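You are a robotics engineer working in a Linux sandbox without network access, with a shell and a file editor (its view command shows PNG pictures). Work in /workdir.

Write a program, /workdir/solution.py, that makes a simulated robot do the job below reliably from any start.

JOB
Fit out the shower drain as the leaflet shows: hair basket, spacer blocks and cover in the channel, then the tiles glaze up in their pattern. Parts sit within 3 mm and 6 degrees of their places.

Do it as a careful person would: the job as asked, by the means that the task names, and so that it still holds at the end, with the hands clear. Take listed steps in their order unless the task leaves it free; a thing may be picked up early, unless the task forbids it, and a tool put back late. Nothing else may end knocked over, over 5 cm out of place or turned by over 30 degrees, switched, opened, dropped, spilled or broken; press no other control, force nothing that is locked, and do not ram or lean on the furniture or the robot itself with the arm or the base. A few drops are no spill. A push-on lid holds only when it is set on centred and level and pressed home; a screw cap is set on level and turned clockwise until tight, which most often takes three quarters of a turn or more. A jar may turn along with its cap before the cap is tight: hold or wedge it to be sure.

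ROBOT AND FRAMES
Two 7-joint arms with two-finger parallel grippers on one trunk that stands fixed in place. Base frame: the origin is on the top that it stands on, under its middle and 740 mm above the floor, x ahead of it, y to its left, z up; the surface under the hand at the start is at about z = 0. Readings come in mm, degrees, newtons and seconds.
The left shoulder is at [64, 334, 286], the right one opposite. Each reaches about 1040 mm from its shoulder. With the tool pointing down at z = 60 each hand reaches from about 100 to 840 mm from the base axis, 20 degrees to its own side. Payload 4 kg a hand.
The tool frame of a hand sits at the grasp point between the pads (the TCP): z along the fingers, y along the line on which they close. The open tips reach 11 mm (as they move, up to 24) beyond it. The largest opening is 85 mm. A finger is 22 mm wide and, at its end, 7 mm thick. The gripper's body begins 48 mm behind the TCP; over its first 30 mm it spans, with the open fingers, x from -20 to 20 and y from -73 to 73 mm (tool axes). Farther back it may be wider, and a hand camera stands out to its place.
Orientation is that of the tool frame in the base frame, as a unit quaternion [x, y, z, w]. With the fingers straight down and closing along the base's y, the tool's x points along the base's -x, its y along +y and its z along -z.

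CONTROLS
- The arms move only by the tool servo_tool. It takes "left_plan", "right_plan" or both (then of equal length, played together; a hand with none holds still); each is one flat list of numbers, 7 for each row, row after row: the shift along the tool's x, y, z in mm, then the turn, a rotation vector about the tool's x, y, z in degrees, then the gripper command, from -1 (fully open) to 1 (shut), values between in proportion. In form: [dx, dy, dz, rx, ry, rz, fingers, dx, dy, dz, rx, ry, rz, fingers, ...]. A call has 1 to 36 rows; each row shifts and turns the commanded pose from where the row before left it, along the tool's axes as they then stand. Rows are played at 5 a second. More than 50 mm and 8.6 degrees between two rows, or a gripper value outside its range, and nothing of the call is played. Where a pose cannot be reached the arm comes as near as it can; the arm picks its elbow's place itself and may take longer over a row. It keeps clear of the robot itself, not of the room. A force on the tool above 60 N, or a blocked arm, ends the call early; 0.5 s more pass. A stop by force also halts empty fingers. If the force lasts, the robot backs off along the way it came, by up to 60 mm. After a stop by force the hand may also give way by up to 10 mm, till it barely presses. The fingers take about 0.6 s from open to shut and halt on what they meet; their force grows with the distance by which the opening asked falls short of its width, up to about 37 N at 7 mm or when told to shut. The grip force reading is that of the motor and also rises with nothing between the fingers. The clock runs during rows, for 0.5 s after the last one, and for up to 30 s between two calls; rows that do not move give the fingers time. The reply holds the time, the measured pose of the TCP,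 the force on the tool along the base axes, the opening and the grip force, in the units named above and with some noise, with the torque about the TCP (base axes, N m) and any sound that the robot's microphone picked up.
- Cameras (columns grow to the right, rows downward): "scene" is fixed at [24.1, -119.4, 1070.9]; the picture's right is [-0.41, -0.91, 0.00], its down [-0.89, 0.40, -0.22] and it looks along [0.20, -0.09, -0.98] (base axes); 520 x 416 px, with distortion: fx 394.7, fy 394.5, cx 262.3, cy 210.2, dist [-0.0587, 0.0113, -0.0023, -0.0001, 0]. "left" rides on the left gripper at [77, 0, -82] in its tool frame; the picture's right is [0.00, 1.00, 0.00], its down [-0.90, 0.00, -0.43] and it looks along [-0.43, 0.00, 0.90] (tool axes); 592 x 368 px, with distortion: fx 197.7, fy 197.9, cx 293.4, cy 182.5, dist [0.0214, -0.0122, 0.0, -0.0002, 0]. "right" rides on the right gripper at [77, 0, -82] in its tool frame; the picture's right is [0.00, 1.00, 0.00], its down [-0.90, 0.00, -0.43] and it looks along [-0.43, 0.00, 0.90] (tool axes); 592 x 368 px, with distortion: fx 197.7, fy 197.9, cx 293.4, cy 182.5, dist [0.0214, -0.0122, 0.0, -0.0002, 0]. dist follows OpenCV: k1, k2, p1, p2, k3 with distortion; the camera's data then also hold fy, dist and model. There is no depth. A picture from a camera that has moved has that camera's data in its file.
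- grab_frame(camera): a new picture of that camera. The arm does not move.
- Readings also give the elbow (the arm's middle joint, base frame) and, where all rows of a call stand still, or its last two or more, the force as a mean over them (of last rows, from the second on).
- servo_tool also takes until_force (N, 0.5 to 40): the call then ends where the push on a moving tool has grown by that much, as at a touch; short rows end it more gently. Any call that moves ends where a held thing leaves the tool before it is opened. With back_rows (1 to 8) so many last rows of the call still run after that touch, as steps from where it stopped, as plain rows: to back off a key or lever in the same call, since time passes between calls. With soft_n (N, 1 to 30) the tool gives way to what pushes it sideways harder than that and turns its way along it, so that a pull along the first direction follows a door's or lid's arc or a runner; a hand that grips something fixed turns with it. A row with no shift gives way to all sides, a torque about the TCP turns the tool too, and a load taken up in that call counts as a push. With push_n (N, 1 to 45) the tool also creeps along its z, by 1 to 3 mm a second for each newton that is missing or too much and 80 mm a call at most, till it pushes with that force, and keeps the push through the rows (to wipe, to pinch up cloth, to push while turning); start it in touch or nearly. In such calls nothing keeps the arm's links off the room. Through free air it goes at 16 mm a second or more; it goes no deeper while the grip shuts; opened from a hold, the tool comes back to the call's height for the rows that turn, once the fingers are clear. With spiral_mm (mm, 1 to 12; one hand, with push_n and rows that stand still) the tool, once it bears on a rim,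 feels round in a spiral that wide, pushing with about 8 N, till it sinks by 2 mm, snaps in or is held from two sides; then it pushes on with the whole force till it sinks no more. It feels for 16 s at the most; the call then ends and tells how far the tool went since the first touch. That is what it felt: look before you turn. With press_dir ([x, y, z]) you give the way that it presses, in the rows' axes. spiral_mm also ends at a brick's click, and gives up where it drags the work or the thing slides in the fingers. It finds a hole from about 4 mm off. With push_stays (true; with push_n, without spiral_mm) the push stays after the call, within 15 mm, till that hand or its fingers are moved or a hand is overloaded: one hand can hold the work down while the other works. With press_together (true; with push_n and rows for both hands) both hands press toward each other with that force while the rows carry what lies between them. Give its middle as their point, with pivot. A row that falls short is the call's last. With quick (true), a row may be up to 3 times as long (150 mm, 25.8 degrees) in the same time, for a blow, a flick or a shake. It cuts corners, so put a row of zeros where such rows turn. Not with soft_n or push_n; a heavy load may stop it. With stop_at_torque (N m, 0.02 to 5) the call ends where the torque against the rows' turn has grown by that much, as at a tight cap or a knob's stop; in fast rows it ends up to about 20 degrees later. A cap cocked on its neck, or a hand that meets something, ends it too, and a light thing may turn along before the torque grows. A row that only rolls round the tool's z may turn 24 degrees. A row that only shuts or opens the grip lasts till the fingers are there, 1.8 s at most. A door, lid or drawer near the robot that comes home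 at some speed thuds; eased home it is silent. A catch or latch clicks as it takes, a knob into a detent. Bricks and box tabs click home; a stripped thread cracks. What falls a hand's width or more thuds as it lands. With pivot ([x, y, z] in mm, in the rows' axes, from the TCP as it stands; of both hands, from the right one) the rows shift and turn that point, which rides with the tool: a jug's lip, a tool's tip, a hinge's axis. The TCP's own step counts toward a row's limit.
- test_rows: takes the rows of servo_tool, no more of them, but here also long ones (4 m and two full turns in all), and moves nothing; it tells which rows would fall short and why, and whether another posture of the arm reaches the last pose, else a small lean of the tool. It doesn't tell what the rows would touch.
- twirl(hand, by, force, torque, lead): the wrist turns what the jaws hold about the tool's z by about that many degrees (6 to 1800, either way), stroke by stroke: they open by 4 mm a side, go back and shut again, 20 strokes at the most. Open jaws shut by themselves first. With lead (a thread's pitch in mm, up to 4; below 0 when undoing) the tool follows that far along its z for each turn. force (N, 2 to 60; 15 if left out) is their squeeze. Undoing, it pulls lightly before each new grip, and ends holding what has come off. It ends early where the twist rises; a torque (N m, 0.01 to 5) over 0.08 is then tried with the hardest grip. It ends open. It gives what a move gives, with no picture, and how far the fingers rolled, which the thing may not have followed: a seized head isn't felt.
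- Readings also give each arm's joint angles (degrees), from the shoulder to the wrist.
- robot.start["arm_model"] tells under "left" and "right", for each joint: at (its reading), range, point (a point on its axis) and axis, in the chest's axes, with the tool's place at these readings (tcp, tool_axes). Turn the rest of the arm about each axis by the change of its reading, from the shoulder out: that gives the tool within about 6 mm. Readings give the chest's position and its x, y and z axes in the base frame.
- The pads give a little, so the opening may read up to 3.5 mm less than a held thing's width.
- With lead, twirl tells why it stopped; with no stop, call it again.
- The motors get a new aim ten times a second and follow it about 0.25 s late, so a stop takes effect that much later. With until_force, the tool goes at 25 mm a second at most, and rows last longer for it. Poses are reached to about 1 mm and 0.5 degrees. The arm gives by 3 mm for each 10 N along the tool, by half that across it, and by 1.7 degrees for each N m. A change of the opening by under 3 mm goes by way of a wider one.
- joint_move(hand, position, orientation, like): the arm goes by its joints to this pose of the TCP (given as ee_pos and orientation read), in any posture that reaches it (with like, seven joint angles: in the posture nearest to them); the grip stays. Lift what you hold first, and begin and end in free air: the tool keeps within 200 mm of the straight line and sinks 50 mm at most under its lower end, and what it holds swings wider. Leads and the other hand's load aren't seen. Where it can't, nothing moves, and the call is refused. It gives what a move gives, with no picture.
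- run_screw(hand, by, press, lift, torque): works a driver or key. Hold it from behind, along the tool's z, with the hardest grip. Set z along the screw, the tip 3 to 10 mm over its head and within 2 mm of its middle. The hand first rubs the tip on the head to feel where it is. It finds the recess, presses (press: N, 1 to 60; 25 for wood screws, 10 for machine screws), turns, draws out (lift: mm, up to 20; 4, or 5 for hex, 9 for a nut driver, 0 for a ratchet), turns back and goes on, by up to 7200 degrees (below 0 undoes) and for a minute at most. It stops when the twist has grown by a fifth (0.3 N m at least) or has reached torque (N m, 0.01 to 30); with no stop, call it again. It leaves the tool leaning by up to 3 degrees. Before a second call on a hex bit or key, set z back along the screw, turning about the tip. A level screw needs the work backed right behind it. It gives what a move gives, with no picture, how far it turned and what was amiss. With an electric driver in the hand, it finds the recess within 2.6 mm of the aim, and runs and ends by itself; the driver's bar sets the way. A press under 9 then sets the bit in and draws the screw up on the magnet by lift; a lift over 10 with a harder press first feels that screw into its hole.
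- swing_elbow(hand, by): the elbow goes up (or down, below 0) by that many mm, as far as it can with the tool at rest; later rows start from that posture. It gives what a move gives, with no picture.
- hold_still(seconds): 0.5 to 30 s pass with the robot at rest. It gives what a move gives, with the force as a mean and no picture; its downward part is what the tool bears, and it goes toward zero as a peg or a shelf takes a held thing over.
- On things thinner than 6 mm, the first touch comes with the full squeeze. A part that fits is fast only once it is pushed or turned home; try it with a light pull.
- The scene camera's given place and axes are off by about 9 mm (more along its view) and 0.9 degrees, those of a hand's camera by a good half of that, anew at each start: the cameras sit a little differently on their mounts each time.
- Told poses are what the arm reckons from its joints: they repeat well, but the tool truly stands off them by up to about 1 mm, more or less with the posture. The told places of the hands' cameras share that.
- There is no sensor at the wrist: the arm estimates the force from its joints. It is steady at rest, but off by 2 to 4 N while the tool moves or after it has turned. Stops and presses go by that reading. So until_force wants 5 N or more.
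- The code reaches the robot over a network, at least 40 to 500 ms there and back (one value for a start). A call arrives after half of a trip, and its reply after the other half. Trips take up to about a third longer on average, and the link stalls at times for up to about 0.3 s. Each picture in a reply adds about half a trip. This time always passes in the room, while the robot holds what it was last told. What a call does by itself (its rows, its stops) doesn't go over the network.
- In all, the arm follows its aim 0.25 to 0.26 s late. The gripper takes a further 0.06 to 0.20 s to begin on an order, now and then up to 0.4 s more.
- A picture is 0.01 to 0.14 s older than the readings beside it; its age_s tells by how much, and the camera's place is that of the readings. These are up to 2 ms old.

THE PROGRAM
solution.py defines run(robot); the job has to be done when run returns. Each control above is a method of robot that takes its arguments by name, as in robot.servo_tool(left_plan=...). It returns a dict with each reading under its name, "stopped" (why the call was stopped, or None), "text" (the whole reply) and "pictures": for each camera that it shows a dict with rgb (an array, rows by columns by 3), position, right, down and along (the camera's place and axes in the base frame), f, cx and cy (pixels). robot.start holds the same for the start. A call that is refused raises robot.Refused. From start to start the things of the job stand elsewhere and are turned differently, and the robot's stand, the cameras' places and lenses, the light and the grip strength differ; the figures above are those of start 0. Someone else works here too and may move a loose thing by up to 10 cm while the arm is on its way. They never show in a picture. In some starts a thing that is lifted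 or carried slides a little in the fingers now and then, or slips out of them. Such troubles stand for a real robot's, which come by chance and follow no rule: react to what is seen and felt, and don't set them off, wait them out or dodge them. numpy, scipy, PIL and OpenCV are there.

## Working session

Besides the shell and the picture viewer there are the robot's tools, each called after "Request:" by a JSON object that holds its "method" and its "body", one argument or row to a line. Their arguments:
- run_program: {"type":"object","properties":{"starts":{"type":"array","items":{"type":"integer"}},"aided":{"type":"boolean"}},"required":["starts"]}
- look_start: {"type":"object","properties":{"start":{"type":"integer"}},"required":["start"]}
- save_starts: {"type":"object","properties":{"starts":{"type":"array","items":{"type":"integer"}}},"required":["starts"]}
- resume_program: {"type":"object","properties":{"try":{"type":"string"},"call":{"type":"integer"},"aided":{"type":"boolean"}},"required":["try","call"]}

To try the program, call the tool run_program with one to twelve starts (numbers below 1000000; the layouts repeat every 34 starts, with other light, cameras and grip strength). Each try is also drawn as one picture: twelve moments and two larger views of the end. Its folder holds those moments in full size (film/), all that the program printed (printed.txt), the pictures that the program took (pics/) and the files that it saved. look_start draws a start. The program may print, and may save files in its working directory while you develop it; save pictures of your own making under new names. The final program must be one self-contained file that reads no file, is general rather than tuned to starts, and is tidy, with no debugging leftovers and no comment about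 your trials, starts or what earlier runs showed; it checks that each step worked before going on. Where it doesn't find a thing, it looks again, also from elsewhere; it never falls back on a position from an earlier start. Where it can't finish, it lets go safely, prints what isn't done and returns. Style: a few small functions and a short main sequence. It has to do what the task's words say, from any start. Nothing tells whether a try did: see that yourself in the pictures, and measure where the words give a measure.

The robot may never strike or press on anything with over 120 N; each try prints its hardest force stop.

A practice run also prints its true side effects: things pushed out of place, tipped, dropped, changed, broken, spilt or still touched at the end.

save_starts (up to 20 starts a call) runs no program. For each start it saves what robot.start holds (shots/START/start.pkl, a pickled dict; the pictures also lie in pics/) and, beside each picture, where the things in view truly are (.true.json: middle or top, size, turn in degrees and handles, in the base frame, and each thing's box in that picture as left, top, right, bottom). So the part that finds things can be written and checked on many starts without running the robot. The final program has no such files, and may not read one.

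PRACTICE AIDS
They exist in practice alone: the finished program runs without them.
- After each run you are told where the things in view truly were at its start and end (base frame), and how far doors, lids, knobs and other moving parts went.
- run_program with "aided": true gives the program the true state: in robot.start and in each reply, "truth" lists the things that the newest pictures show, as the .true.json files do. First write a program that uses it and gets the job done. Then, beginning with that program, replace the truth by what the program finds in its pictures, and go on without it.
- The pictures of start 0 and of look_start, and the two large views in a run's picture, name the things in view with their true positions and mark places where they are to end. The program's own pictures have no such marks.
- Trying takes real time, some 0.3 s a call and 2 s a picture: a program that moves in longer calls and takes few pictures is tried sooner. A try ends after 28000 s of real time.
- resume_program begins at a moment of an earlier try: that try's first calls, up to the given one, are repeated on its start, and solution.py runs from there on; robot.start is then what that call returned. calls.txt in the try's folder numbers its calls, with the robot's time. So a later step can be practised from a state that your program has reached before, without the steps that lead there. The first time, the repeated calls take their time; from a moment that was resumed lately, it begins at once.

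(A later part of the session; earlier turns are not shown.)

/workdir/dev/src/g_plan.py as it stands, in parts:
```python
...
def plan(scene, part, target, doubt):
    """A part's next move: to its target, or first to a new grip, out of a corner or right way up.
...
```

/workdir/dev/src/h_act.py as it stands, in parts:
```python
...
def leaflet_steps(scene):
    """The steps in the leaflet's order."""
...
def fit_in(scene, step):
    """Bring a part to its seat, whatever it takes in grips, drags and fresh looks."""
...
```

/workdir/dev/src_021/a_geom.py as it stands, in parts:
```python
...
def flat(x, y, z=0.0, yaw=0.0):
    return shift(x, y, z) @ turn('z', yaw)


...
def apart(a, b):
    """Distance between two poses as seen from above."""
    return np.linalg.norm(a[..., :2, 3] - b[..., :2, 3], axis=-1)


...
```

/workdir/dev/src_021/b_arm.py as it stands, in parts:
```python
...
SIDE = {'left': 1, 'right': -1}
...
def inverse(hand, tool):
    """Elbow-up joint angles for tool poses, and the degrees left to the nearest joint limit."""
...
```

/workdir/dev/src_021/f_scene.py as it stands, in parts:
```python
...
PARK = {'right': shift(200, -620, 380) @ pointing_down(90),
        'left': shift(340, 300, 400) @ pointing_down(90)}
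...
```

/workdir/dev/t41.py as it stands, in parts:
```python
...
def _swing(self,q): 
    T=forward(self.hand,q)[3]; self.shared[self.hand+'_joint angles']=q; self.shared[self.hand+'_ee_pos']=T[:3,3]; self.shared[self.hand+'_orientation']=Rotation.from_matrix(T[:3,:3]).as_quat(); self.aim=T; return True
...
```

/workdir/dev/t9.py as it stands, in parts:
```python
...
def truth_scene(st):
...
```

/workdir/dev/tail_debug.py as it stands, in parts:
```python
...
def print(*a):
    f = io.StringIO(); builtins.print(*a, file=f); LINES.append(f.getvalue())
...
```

Request:
{"method": "run_program", "body": {
  "starts": [4012,4014,4015,4017,4021,4022,4028,4030,4031,4034,4043,4045],
  "aided": false
}}

```text
start 4012: the program ran to its end; ended at 890 s after 457 calls; force stops 0; side effects: none; picture: runs/025_start4012/film.png
truly, at the start (base frame, mm): hair basket middle [81.0, -224.0, 23.0], turned 68.0 degrees; spacer block middle [-27.0, -207.0, 7.0], turned 151.0 degrees; spacer block middle [215.0, -435.0, 7.0], turned -101.0 degrees; drain cover middle [424.0, -448.0, 4.0], turned 85.0 degrees; blue mosaic tile middle [429.0, -127.0, 6.0], turned -116.0 degrees; white mosaic tile middle [362.0, -235.0, 6.0], turned 175.0 degrees; green mosaic tile middle [300.0, -162.0, 6.0], turned 90.0 degrees; green mosaic tile middle [200.0, -219.0, 6.0], turned -92.0 degrees; white mosaic tile middle [242.0, -49.0, 6.0], turned 72.0 degrees; blue mosaic tile middle [445.0, -224.0, 6.0], turned 26.0 degrees; jet leaflet middle [594.0, 137.0, 133.0], turned -90.0 degrees; chrome trim ring middle [425.0, 47.0, 17.0], turned -90.0 degrees; drain leaflet middle [594.0, -393.0, 133.0], turned -90.0 degrees; furred jet nozzle middle [340.0, 12.0, 18.0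], turned -90.0 degrees; retainer nut middle [410.0, 137.0, 11.0], turned -90.0 degrees; white jet nozzle middle [260.0, 12.0, 18.0], turned -90.0 degrees
truly, at the end (base frame, mm): spacer block middle [296.0, -373.0, 53.0], turned 90.0 degrees; spacer block middle [295.0, -593.0, 53.0], turned -90.0 degrees; drain cover middle [295.0, -483.0, 64.0], turned 90.0 degrees; blue mosaic tile middle [296.0, -361.0, 70.0], turned 179.0 degrees; white mosaic tile middle [296.0, -410.0, 70.0], turned 90.0 degrees; green mosaic tile middle [295.0, -508.0, 70.0], turned 0.0 degrees; green mosaic tile middle [295.0, -459.0, 70.0], turned -90.0 degrees; white mosaic tile middle [294.0, -556.0, 70.0], turned -91.0 degrees; blue mosaic tile middle [294.0, -606.0, 70.0], turned -90.0 degrees; red scrap tray middle [290.0, 289.0, 13.0], turned -90.0 degrees; seat ring middle [410.0, 207.0, 5.0], turned -90.0 degrees; retainer nut middle [410.0, 137.0, 11.0], turned -90.0 degrees; jet leaflet middle [594.0, 137.0, 133.0], turned -90.0 degrees

start 4014: the program ran to its end; ended at 1220 s after 535 calls; force stops 0; side effects: none; picture: runs/025_start4014/film.png
truly, at the start (base frame, mm): hair basket middle [259.0, -20.0, 23.0], turned 65.0 degrees; spacer block middle [189.0, -402.0, 7.0], turned -93.0 degrees; spacer block middle [9.0, -117.0, 7.0], turned -63.0 degrees; drain cover middle [418.0, -398.0, 4.0], turned -94.0 degrees; blue mosaic tile middle [385.0, -67.0, 6.0], turned 121.0 degrees; white mosaic tile middle [367.0, 48.0, 6.0], turned 125.0 degrees; green mosaic tile middle [485.0, -21.0, 6.0], turned -125.0 degrees; green mosaic tile middle [192.0, -140.0, 6.0], turned -57.0 degrees; white mosaic tile middle [436.0, -176.0, 6.0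], turned 170.0 degrees; blue mosaic tile middle [283.0, -142.0, 6.0], turned 111.0 degrees; drain leaflet middle [583.0, -328.0, 133.0], turned -91.0 degrees; chrome trim ring middle [425.0, 147.0, 17.0], turned -90.0 degrees; furred jet nozzle middle [340.0, 112.0, 18.0], turned -90.0 degrees; jet leaflet middle [594.0, 237.0, 133.0], turned -90.0 degrees; white jet nozzle middle [260.0, 112.0, 18.0], turned -90.0 degrees; retainer nut middle [410.0, 237.0, 11.0], turned -90.0 degrees
truly, at the end (base frame, mm): spacer block middle [295.0, -272.0, 53.0], turned 90.0 degrees; drain cover middle [295.0, -383.0, 64.0], turned -90.0 degrees; blue mosaic tile middle [295.0, -260.0, 70.0], turned 90.0 degrees; white mosaic tile middle [295.0, -309.0, 70.0], turned 90.0 degrees; green mosaic tile middle [296.0, -358.0, 70.0], turned -90.0 degrees; green mosaic tile middle [296.0, -408.0, 70.0], turned 180.0 degrees; white mosaic tile middle [296.0, -457.0, 70.0], turned -90.0 degrees; blue mosaic tile middle [296.0, -506.0, 70.0], turned 0.0 degrees; retainer nut middle [410.0, 237.0, 11.0], turned -90.0 degrees; seat ring middle [410.0, 307.0, 5.0], turned -90.0 degrees; red scrap tray middle [290.0, 389.0, 13.0], turned -90.0 degrees; jet leaflet middle [594.0, 237.0, 133.0], turned -90.0 degrees; chrome trim ring middle [425.0, 147.0, 17.0], turned -90.0 degrees; furred jet nozzle middle [340.0, 112.0, 18.0], turned -90.0 degrees; white jet nozzle middle [260.0, 112.0, 18.0], turned -90.0 degrees

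start 4015: the program ran to its end; ended at 7869 s after 3396 calls; force stops 0; side effects: none; picture: runs/025_start4015/film.png
truly, at the start (base frame, mm): hair basket middle [325.0, 124.0, 23.0], turned 60.0 degrees; spacer block middle [107.0, -35.0, 7.0], turned -180.0 degrees; spacer block middle [341.0, 43.0, 7.0], turned 91.0 degrees; drain cover middle [338.0, -194.0, 4.0], turned -91.0 degrees; blue mosaic tile middle [254.0, 162.0, 6.0], turned -77.0 degrees; white mosaic tile middle [98.0, 100.0, 6.0], turned 78.0 degrees; green mosaic tile middle [479.0, 169.0, 6.0], turned 178.0 degrees; green mosaic tile middle [64.0, -174.0, 6.0], turned 12.0 degrees; white mosaic tile middle [157.0, 216.0, 6.0], turned 121.0 degrees; blue mosaic tile middle [266.0, 32.0, 6.0], turned -13.0 degrees; drain leaflet middle [494.0, -93.0, 133.0], turned -90.0 degrees; jet leaflet middle [494.0, 437.0, 133.0], turned -90.0 degrees; chrome trim ring middle [325.0, 347.0, 17.0], turned -90.0 degrees; retainer nut middle [310.0, 437.0, 11.0], turned -90.0 degrees; furred jet nozzle middle [240.0, 312.0, 18.0], turned -90.0 degrees; seat ring middle [310.0, 507.0, 5.0], turned -90.0 degrees
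truly, at the end (base frame, mm): spacer block middle [195.0, -294.0, 53.0], turned -90.0 degrees; drain cover middle [195.0, -184.0, 64.0], turned -90.0 degrees; blue mosaic tile middle [254.0, 162.0, 6.0], turned -77.0 degrees; white mosaic tile middle [98.0, 100.0, 6.0], turned 78.0 degrees; green mosaic tile middle [195.0, -208.0, 70.0], turned 180.0 degrees; green mosaic tile middle [195.0, -159.0, 70.0], turned 89.0 degrees; white mosaic tile middle [92.0, 276.0, 6.0], turned 125.0 degrees; blue mosaic tile middle [266.0, 32.0, 6.0], turned -13.0 degrees; jet leaflet middle [494.0, 437.0, 133.0], turned -90.0 degrees; tall trim bell middle [270.0, -705.0, 18.0], turned -90.0 degrees; chrome trim ring middle [325.0, 347.0, 17.0], turned -90.0 degrees; furred jet nozzle middle [240.0, 312.0, 18.0], turned -90.0 degrees; retainer nut middle [310.0, 437.0, 11.0], turned -90.0 degrees; base ring middle [270.0, -795.0, 4.0], turned -90.0 degrees; white jet nozzle middle [160.0, 312.0, 18.0], turned -90.0 degrees; red cartridge middle [420.0, -720.0, 35.0], turned -90.0 degrees
Stopped: the white tile does not sit in its place. Not done: white tile, white tile, blue tile, blue tile.

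start 4017: the program ran to its end; ended at 893 s after 430 calls; force stops 0; side effects: none; picture: runs/025_start4017/film.png
truly, at the start (base frame, mm): hair basket middle [5.0, 136.0, 23.0], turned -8.0 degrees; spacer block middle [28.0, -135.0, 7.0], turned -3.0 degrees; spacer block middle [99.0, -46.0, 7.0], turned -17.0 degrees; drain cover middle [309.0, -227.0, 4.0], turned -92.0 degrees; blue mosaic tile middle [264.0, 45.0, 6.0], turned -83.0 degrees; white mosaic tile middle [100.0, 106.0, 6.0], turned 137.0 degrees; green mosaic tile middle [256.0, 244.0, 6.0], turned 79.0 degrees; green mosaic tile middle [-8.0, 208.0, 6.0], turned 112.0 degrees; white mosaic tile middle [341.0, -22.0, 6.0], turned 12.0 degrees; blue mosaic tile middle [290.0, 142.0, 6.0], turned 57.0 degrees; drain leaflet middle [488.0, -101.0, 133.0], turned -90.0 degrees; jet leaflet middle [494.0, 437.0, 133.0], turned -90.0 degrees; chrome trim ring middle [325.0, 347.0, 17.0], turned -90.0 degrees; retainer nut middle [310.0, 437.0, 11.0], turned -90.0 degrees; furred jet nozzle middle [240.0, 312.0, 18.0], turned -90.0 degrees; seat ring middle [310.0, 507.0, 5.0], turned -90.0 degrees
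truly, at the end (base frame, mm): spacer block middle [195.0, -294.0, 53.0], turned 90.0 degrees; spacer block middle [195.0, -73.0, 53.0], turned 90.0 degrees; drain cover middle [195.0, -183.0, 64.0], turned -90.0 degrees; blue mosaic tile middle [194.0, -61.0, 70.0], turned -90.0 degrees; white mosaic tile middle [196.0, -258.0, 70.0], turned 90.0 degrees; green mosaic tile middle [196.0, -159.0, 70.0], turned 0.0 degrees; green mosaic tile middle [194.0, -209.0, 70.0], turned -90.0 degrees; white mosaic tile middle [195.0, -110.0, 70.0], turned 0.0 degrees; blue mosaic tile middle [195.0, -305.0, 70.0], turned 0.0 degrees; jet leaflet middle [494.0, 437.0, 133.0], turned -90.0 degrees; tall trim bell middle [270.0, -705.0, 18.0], turned -90.0 degrees; chrome trim ring middle [325.0, 347.0, 17.0], turned -90.0 degrees; furred jet nozzle middle [240.0, 312.0, 18.0], turned -90.0 degrees; retainer nut middle [310.0, 437.0, 11.0], turned -90.0 degrees; base ring middle [270.0, -795.0, 4.0], turned -90.0 degrees; white jet nozzle middle [160.0, 312.0, 18.0], turned -90.0 degrees

start 4021: the program ran to its end; ended at 932 s after 447 calls; force stops 0; side effects: none; picture: runs/025_start4021/film.png
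truly, at the start (base frame, mm): hair basket middle [387.0, -212.0, 23.0], turned 101.0 degrees; spacer block middle [156.0, -254.0, 7.0], turned -74.0 degrees; spacer block middle [228.0, -187.0, 7.0], turned 169.0 degrees; drain cover middle [391.0, -402.0, 4.0], turned -88.0 degrees; blue mosaic tile middle [366.0, -139.0, 6.0], turned 118.0 degrees; white mosaic tile middle [158.0, -399.0, 6.0], turned 44.0 degrees; green mosaic tile middle [268.0, -39.0, 6.0], turned -118.0 degrees; green mosaic tile middle [382.0, -50.0, 6.0], turned 80.0 degrees; white mosaic tile middle [148.0, -102.0, 6.0], turned -62.0 degrees; blue mosaic tile middle [107.0, 30.0, 6.0], turned 165.0 degrees; drain leaflet middle [570.0, -209.0, 133.0], turned -94.0 degrees; tall trim bell middle [370.0, -905.0, 18.0], turned -90.0 degrees; chrome trim ring middle [425.0, 147.0, 17.0], turned -90.0 degrees; furred jet nozzle middle [340.0, 112.0, 18.0], turned -90.0 degrees; red cartridge middle [520.0, -920.0, 35.0], turned -90.0 degrees; lift rod middle [625.0, -920.0, 65.0], turned -90.0 degrees
truly, at the end (base frame, mm): spacer block middle [296.0, -493.0, 53.0], turned 90.0 degrees; drain cover middle [295.0, -384.0, 64.0], turned -90.0 degrees; blue mosaic tile middle [296.0, -506.0, 70.0], turned 0.0 degrees; white mosaic tile middle [296.0, -457.0, 70.0], turned 90.0 degrees; green mosaic tile middle [296.0, -408.0, 70.0], turned 90.0 degrees; green mosaic tile middle [295.0, -359.0, 70.0], turned 90.0 degrees; white mosaic tile middle [296.0, -310.0, 70.0], turned -90.0 degrees; blue mosaic tile middle [295.0, -260.0, 70.0], turned -89.0 degrees; retainer nut middle [410.0, 237.0, 11.0], turned -90.0 degrees; seat ring middle [410.0, 307.0, 5.0], turned -90.0 degrees; red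 scrap tray middle [290.0, 389.0, 13.0], turned -90.0 degrees; jet leaflet middle [594.0, 237.0, 133.0], turned -90.0 degrees; chrome trim ring middle [425.0, 147.0, 17.0], turned -90.0 degrees; furred jet nozzle middle [340.0, 112.0, 18.0], turned -90.0 degrees; white jet nozzle middle [260.0, 112.0, 18.0], turned -90.0 degrees

start 4022: the program ran to its end; ended at 1786 s after 961 calls; force stops 0; side effects: none; picture: runs/025_start4022/film.png
truly, at the start (base frame, mm): hair basket middle [240.0, 1.0, 23.0], turned 42.0 degrees; spacer block middle [57.0, -428.0, 7.0], turned -99.0 degrees; spacer block middle [156.0, -12.0, 7.0], turned 17.0 degrees; drain cover middle [321.0, -452.0, 4.0], turned 75.0 degrees; blue mosaic tile middle [437.0, -28.0, 6.0], turned 104.0 degrees; white mosaic tile middle [22.0, -123.0, 6.0], turned -175.0 degrees; green mosaic tile middle [341.0, -235.0, 6.0], turned 122.0 degrees; green mosaic tile middle [98.0, -160.0, 6.0], turned 125.0 degrees; white mosaic tile middle [189.0, -142.0, 6.0], turned 64.0 degrees; blue mosaic tile middle [337.0, -6.0, 6.0], turned 53.0 degrees; drain leaflet middle [494.0, -293.0, 133.0], turned -90.0 degrees; jet leaflet middle [494.0, 237.0, 133.0], turned -90.0 degrees; chrome trim ring middle [325.0, 147.0, 17.0], turned -90.0 degrees; furred jet nozzle middle [240.0, 112.0, 18.0], turned -90.0 degrees; retainer nut middle [310.0, 237.0, 11.0], turned -90.0 degrees
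truly, at the end (base frame, mm): spacer block middle [196.0, -273.0, 53.0], turned 90.0 degrees; spacer block middle [196.0, -494.0, 53.0], turned 90.0 degrees; drain cover middle [195.0, -384.0, 64.0], turned 90.0 degrees; blue mosaic tile middle [194.0, -506.0, 70.0], turned 90.0 degrees; white mosaic tile middle [195.0, -457.0, 70.0], turned -90.0 degrees; green mosaic tile middle [194.0, -409.0, 70.0], turned 90.0 degrees; green mosaic tile middle [195.0, -360.0, 70.0], turned 90.0 degrees; white mosaic tile middle [195.0, -310.0, 70.0], turned 90.0 degrees; blue mosaic tile middle [194.0, -259.0, 72.0], turned 0.0 degrees; jet leaflet middle [494.0, 237.0, 133.0], turned -90.0 degrees; retainer nut middle [310.0, 237.0, 11.0], turned -90.0 degrees; seat ring middle [310.0, 307.0, 5.0], turned -90.0 degrees; chrome trim ring middle [325.0, 147.0, 17.0], turned -90.0 degrees; red scrap tray middle [190.0, 389.0, 13.0], turned -90.0 degrees; furred jet nozzle middle [240.0, 112.0, 18.0], turned -90.0 degrees

start 4028: the program ran to its end; ended at 1754 s after 907 calls; force stops 0; side effects: none; picture: runs/025_start4028/film.png
truly, at the start (base frame, mm): hair basket middle [255.0, 56.0, 23.0], turned -80.0 degrees; spacer block middle [234.0, -64.0, 7.0], turned -123.0 degrees; spacer block middle [235.0, -399.0, 7.0], turned -175.0 degrees; drain cover middle [406.0, -396.0, 4.0], turned -88.0 degrees; blue mosaic tile middle [387.0, -57.0, 6.0], turned -66.0 degrees; white mosaic tile middle [238.0, -139.0, 6.0], turned -38.0 degrees; green mosaic tile middle [172.0, -430.0, 6.0], turned -159.0 degrees; green mosaic tile middle [92.0, -120.0, 6.0], turned -40.0 degrees; white mosaic tile middle [350.0, -166.0, 6.0], turned 79.0 degrees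; blue mosaic tile middle [397.0, 38.0, 6.0], turned -11.0 degrees; tall trim bell middle [370.0, -905.0, 18.0], turned -90.0 degrees; drain leaflet middle [567.0, -284.0, 133.0], turned -87.0 degrees; red cartridge middle [520.0, -920.0, 35.0], turned -90.0 degrees; lift rod middle [625.0, -920.0, 65.0], turned -90.0 degrees; chrome trim ring middle [425.0, 147.0, 17.0], turned -90.0 degrees; furred jet nozzle middle [340.0, 112.0, 18.0], turned -90.0 degrees
truly, at the end (base frame, mm): spacer block middle [296.0, -493.0, 53.0], turned -90.0 degrees; drain cover middle [295.0, -384.0, 64.0], turned -90.0 degrees; blue mosaic tile middle [293.0, -260.0, 70.0], turned -90.0 degrees; white mosaic tile middle [296.0, -458.0, 70.0], turned -180.0 degrees; green mosaic tile middle [294.0, -359.0, 70.0], turned -179.0 degrees; green mosaic tile middle [296.0, -408.0, 70.0], turned 91.0 degrees; white mosaic tile middle [294.0, -309.0, 70.0], turned 90.0 degrees; blue mosaic tile middle [296.0, -506.0, 70.0], turned -180.0 degrees; retainer nut middle [410.0, 237.0, 11.0], turned -90.0 degrees; seat ring middle [410.0, 307.0, 5.0], turned -90.0 degrees; red scrap tray middle [290.0, 389.0, 13.0], turned -90.0 degrees; jet leaflet middle [594.0, 237.0, 133.0], turned -90.0 degrees; chrome trim ring middle [425.0, 147.0, 17.0], turned -90.0 degrees; furred jet nozzle middle [340.0, 112.0, 18.0], turned -90.0 degrees; white jet nozzle middle [260.0, 112.0, 18.0], turned -90.0 degrees

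start 4030: the program ran to its end; ended at 989 s after 493 calls; force stops 0; side effects: none; picture: runs/025_start4030/film.png
truly, at the start (base frame, mm): hair basket middle [142.0, -80.0, 23.0], turned 53.0 degrees; spacer block middle [398.0, -182.0, 7.0], turned -103.0 degrees; spacer block middle [192.0, -441.0, 7.0], turned -58.0 degrees; drain cover middle [403.0, -386.0, 4.0], turned -96.0 degrees; blue mosaic tile middle [302.0, 44.0, 6.0], turned -22.0 degrees; white mosaic tile middle [283.0, -55.0, 6.0], turned 61.0 degrees; green mosaic tile middle [369.0, -111.0, 6.0], turned 76.0 degrees; green mosaic tile middle [147.0, -170.0, 6.0], turned 99.0 degrees; white mosaic tile middle [3.0, -103.0, 6.0], turned -159.0 degrees; blue mosaic tile middle [392.0, 39.0, 6.0], turned 15.0 degrees; drain leaflet middle [580.0, -302.0, 133.0], turned -88.0 degrees; chrome trim ring middle [425.0, 147.0, 17.0], turned -90.0 degrees; furred jet nozzle middle [340.0, 112.0, 18.0], turned -90.0 degrees; jet leaflet middle [594.0, 237.0, 133.0], turned -90.0 degrees; white jet nozzle middle [260.0, 112.0, 18.0], turned -90.0 degrees; retainer nut middle [410.0, 237.0, 11.0], turned -90.0 degrees
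truly, at the end (base frame, mm): spacer block middle [295.0, -273.0, 53.0], turned -90.0 degrees; spacer block middle [295.0, -493.0, 53.0], turned -90.0 degrees; drain cover middle [295.0, -383.0, 64.0], turned -90.0 degrees; blue mosaic tile middle [295.0, -260.0, 70.0], turned -90.0 degrees; white mosaic tile middle [295.0, -309.0, 70.0], turned 90.0 degrees; green mosaic tile middle [296.0, -408.0, 70.0], turned 0.0 degrees; green mosaic tile middle [295.0, -358.0, 70.0], turned 90.0 degrees; white mosaic tile middle [297.0, -457.0, 70.0], turned 90.0 degrees; blue mosaic tile middle [297.0, -506.0, 70.0], turned -90.0 degrees; retainer nut middle [410.0, 237.0, 11.0], turned -90.0 degrees; seat ring middle [410.0, 307.0, 5.0], turned -90.0 degrees; red scrap tray middle [290.0, 389.0, 13.0], turned -90.0 degrees; jet leaflet middle [594.0, 237.0, 133.0], turned -90.0 degrees; chrome trim ring middle [425.0, 147.0, 17.0], turned -90.0 degrees; furred jet nozzle middle [340.0, 112.0, 18.0], turned -90.0 degrees; white jet nozzle middle [260.0, 112.0, 18.0], turned -90.0 degrees

start 4031: the program ran to its end; ended at 2400 s after 1241 calls; force stops 0; side effects: none; picture: runs/025_start4031/film.png
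truly, at the start (base frame, mm): hair basket middle [95.0, -108.0, 23.0], turned -164.0 degrees; spacer block middle [172.0, -290.0, 7.0], turned -149.0 degrees; spacer block middle [439.0, -73.0, 7.0], turned -143.0 degrees; drain cover middle [418.0, -435.0, 4.0], turned 77.0 degrees; blue mosaic tile middle [310.0, 40.0, 6.0], turned 115.0 degrees; white mosaic tile middle [424.0, 35.0, 6.0], turned 128.0 degrees; green mosaic tile middle [407.0, -192.0, 6.0], turned 23.0 degrees; green mosaic tile middle [139.0, 67.0, 6.0], turned 82.0 degrees; white mosaic tile middle [207.0, -163.0, 6.0], turned 74.0 degrees; blue mosaic tile middle [330.0, -70.0, 6.0], turned -131.0 degrees; drain leaflet middle [592.0, -318.0, 133.0], turned -90.0 degrees; tall trim bell middle [370.0, -905.0, 18.0], turned -90.0 degrees; chrome trim ring middle [425.0, 147.0, 17.0], turned -90.0 degrees; red cartridge middle [520.0, -920.0, 35.0], turned -90.0 degrees; furred jet nozzle middle [340.0, 112.0, 18.0], turned -90.0 degrees; lift rod middle [625.0, -920.0, 65.0], turned -90.0 degrees
truly, at the end (base frame, mm): spacer block middle [296.0, -494.0, 53.0], turned 90.0 degrees; drain cover middle [295.0, -383.0, 64.0], turned 90.0 degrees; blue mosaic tile middle [294.0, -503.0, 71.0], turned 0.0 degrees; white mosaic tile middle [295.0, -457.0, 70.0], turned 0.0 degrees; green mosaic tile middle [294.0, -407.0, 70.0], turned -90.0 degrees; green mosaic tile middle [294.0, -358.0, 70.0], turned 180.0 degrees; white mosaic tile middle [294.0, -310.0, 70.0], turned 0.0 degrees; blue mosaic tile middle [294.0, -261.0, 70.0], turned -90.0 degrees; retainer nut middle [410.0, 237.0, 11.0], turned -90.0 degrees; seat ring middle [410.0, 307.0, 5.0], turned -90.0 degrees; red scrap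 tray middle [290.0, 389.0, 13.0], turned -90.0 degrees; jet leaflet middle [594.0, 237.0, 133.0], turned -90.0 degrees; chrome trim ring middle [425.0, 147.0, 17.0], turned -90.0 degrees; furred jet nozzle middle [340.0, 112.0, 18.0], turned -90.0 degrees; white jet nozzle middle [260.0, 112.0, 18.0], turned -90.0 degrees

start 4034: the program ran to its end; ended at 1117 s after 591 calls; force stops 0; side effects: none; picture: runs/025_start4034/film.png
truly, at the start (base frame, mm): hair basket middle [99.0, -140.0, 23.0], turned -126.0 degrees; spacer block middle [187.0, -75.0, 7.0], turned -46.0 degrees; spacer block middle [166.0, -316.0, 7.0], turned 49.0 degrees; drain cover middle [399.0, -375.0, 4.0], turned 91.0 degrees; blue mosaic tile middle [274.0, -123.0, 6.0], turned -166.0 degrees; white mosaic tile middle [405.0, 48.0, 6.0], turned 72.0 degrees; green mosaic tile middle [409.0, -165.0, 6.0], turned 113.0 degrees; green mosaic tile middle [290.0, -36.0, 6.0], turned 53.0 degrees; white mosaic tile middle [422.0, -73.0, 6.0], turned -4.0 degrees; blue mosaic tile middle [225.0, 48.0, 6.0], turned -10.0 degrees; drain leaflet middle [575.0, -307.0, 133.0], turned -91.0 degrees; chrome trim ring middle [425.0, 147.0, 17.0], turned -90.0 degrees; furred jet nozzle middle [340.0, 112.0, 18.0], turned -90.0 degrees; jet leaflet middle [594.0, 237.0, 133.0], turned -90.0 degrees; lift rod middle [625.0, -920.0, 65.0], turned -90.0 degrees; white jet nozzle middle [260.0, 112.0, 18.0], turned -90.0 degrees
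truly, at the end (base frame, mm): spacer block middle [294.0, -273.0, 53.0], turned 90.0 degrees; drain cover middle [295.0, -384.0, 64.0], turned 90.0 degrees; blue mosaic tile middle [296.0, -507.0, 70.0], turned 90.0 degrees; white mosaic tile middle [295.0, -311.0, 70.0], turned 0.0 degrees; green mosaic tile middle [295.0, -359.0, 70.0], turned 89.0 degrees; green mosaic tile middle [295.0, -408.0, 70.0], turned -90.0 degrees; white mosaic tile middle [296.0, -458.0, 70.0], turned 0.0 degrees; blue mosaic tile middle [295.0, -262.0, 70.0], turned 0.0 degrees; retainer nut middle [410.0, 237.0, 11.0], turned -90.0 degrees; seat ring middle [410.0, 307.0, 5.0], turned -90.0 degrees; red scrap tray middle [290.0, 389.0, 13.0], turned -90.0 degrees; jet leaflet middle [594.0, 237.0, 133.0], turned -90.0 degrees; chrome trim ring middle [425.0, 147.0, 17.0], turned -90.0 degrees; furred jet nozzle middle [340.0, 112.0, 18.0], turned -90.0 degrees; white jet nozzle middle [260.0, 112.0, 18.0], turned -90.0 degrees

start 4043: the program ran to its end; ended at 1308 s after 665 calls; force stops 0; side effects: none; picture: runs/025_start4043/film.png
truly, at the start (base frame, mm): spacer block middle [325.0, -112.0, 7.0], turned -55.0 degrees; spacer block middle [155.0, 35.0, 7.0], turned -140.0 degrees; drain cover middle [443.0, -365.0, 4.0], turned -85.0 degrees; blue mosaic tile middle [288.0, 43.0, 6.0], turned -16.0 degrees; white mosaic tile middle [243.0, -37.0, 6.0], turned 96.0 degrees; green mosaic tile middle [431.0, -112.0, 6.0], turned -88.0 degrees; green mosaic tile middle [238.0, -140.0, 6.0], turned -125.0 degrees; white mosaic tile middle [360.0, -42.0, 6.0], turned 17.0 degrees; blue mosaic tile middle [582.0, -48.0, 6.0], turned -90.0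 degrees; drain leaflet middle [596.0, -316.0, 133.0], turned -91.0 degrees; chrome trim ring middle [425.0, 147.0, 17.0], turned -90.0 degrees; jet leaflet middle [594.0, 237.0, 133.0], turned -90.0 degrees; furred jet nozzle middle [340.0, 112.0, 18.0], turned -90.0 degrees; white jet nozzle middle [260.0, 112.0, 18.0], turned -90.0 degrees; retainer nut middle [410.0, 237.0, 11.0], turned -90.0 degrees
truly, at the end (base frame, mm): drain cover middle [295.0, -384.0, 64.0], turned -90.0 degrees; blue mosaic tile middle [295.0, -262.0, 70.0], turned -90.0 degrees; white mosaic tile middle [295.0, -311.0, 70.0], turned 90.0 degrees; green mosaic tile middle [295.0, -360.0, 70.0], turned -90.0 degrees; green mosaic tile middle [295.0, -409.0, 70.0], turned 90.0 degrees; white mosaic tile middle [296.0, -458.0, 70.0], turned -90.0 degrees; blue mosaic tile middle [296.0, -506.0, 70.0], turned -180.0 degrees; retainer nut middle [410.0, 237.0, 11.0], turned -90.0 degrees; seat ring middle [410.0, 307.0, 5.0], turned -90.0 degrees; red scrap tray middle [290.0, 389.0, 13.0], turned -90.0 degrees; jet leaflet middle [594.0, 237.0, 133.0], turned -90.0 degrees; chrome trim ring middle [425.0, 147.0, 17.0], turned -90.0 degrees; furred jet nozzle middle [340.0, 112.0, 18.0], turned -90.0 degrees; white jet nozzle middle [260.0, 112.0, 18.0], turned -90.0 degrees

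start 4045: the program ran to its end; ended at 920 s after 451 calls; force stops 0; side effects: none; picture: runs/025_start4045/film.png
truly, at the start (base frame, mm): hair basket middle [282.0, 39.0, 23.0], turned 96.0 degrees; spacer block middle [66.0, -166.0, 7.0], turned -31.0 degrees; spacer block middle [471.0, -237.0, 7.0], turned -175.0 degrees; drain cover middle [400.0, -404.0, 4.0], turned -93.0 degrees; blue mosaic tile middle [360.0, 4.0, 6.0], turned -162.0 degrees; white mosaic tile middle [130.0, -58.0, 6.0], turned -102.0 degrees; green mosaic tile middle [401.0, -204.0, 6.0], turned 74.0 degrees; green mosaic tile middle [301.0, -129.0, 6.0], turned 160.0 degrees; white mosaic tile middle [158.0, -323.0, 6.0], turned 79.0 degrees; blue mosaic tile middle [441.0, -45.0, 6.0], turned 6.0 degrees; drain leaflet middle [594.0, -293.0, 133.0], turned -90.0 degrees; chrome trim ring middle [425.0, 147.0, 17.0], turned -90.0 degrees; furred jet nozzle middle [340.0, 112.0, 18.0], turned -90.0 degrees; jet leaflet middle [594.0, 237.0, 133.0], turned -90.0 degrees; white jet nozzle middle [260.0, 112.0, 18.0], turned -90.0 degrees
truly, at the end (base frame, mm): spacer block middle [296.0, -273.0, 53.0], turned -90.0 degrees; drain cover middle [295.0, -383.0, 64.0], turned -90.0 degrees; blue mosaic tile middle [296.0, -260.0, 70.0], turned 180.0 degrees; white mosaic tile middle [295.0, -310.0, 70.0], turned 179.0 degrees; green mosaic tile middle [295.0, -359.0, 70.0], turned 0.0 degrees; green mosaic tile middle [295.0, -408.0, 70.0], turned 0.0 degrees; white mosaic tile middle [295.0, -456.0, 70.0], turned -90.0 degrees; blue mosaic tile middle [295.0, -505.0, 70.0], turned -90.0 degrees; retainer nut middle [410.0, 237.0, 11.0], turned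 -90.0 degrees; seat ring middle [410.0, 307.0, 5.0], turned -90.0 degrees; red scrap tray middle [290.0, 389.0, 13.0], turned -90.0 degrees; jet leaflet middle [594.0, 237.0, 133.0], turned -90.0 degrees; chrome trim ring middle [425.0, 147.0, 17.0], turned -90.0 degrees; furred jet nozzle middle [340.0, 112.0, 18.0], turned -90.0 degrees; white jet nozzle middle [260.0, 112.0, 18.0], turned -90.0 degrees
```

```bash
cd /workdir
cat > dev/t59.py <<'E'
src=open('/workdir/dev/t41.py').read(); sys_argv=__import__('sys').argv; sys_argv[1:]=['0']
exec(src.split("for st in (map")[0])
sc=truth_scene(3); st=3
for h in SIDE: _swing(sc.arms[h],inverse(h,PARK[h])[0])
steps=leaflet_steps(sc)
for s in steps[:6]: s.part.pose=s.target
step=min(steps[6:8],key=lambda s:apart(s.part.pose,flat(157,216))); step.part.pose=flat(92,276,0,125)
for doubt in range(4):
    t=time.time()
    try: w=plan(sc,step.part,step.target,doubt); print(w.action,w.hand,w.cost,w.goal[:2,3],np.degrees(np.arccos(-w.hold[2,2])),time.time()-t)
    except Trouble as e: print(e,time.time()-t)
try: fit_in(sc,step)
except Trouble as e: print(e)
print(LOGS)
E
timeout 200 python3 dev/t59.py; awk '$2>1500 && $2<1830 {printf "%s ", substr($4,1,1)}' runs/025_start4015/calls.txt | tr -d ' '; echo; python3 - <<'E'
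from PIL import Image
Image.open('/workdir/runs/025_start4015/film.png').crop((0,400,1280,1000)).save('/workdir/dev/v.png')
E
```

```text
no hand can bring the white tile 1.7331371307373047
no hand can bring the white tile 1.7080821990966797
no hand can bring the white tile 1.769824743270874
no hand can bring the white tile 1.699294090270996
the white tile does not sit in its place
[]
jgjjjjjjgjjgjjgjgjjjgjjgjjgjjjgjjgjjgjjghhhhhhjsjjjgsgsjgsjgsjjgjjjjsjjghhhhhhjjsjjjgjjsjjgjjsjjgjjjjsjjjgjjsjjgjjsjjgjjsjjgjjsjjgjjsjgj
```

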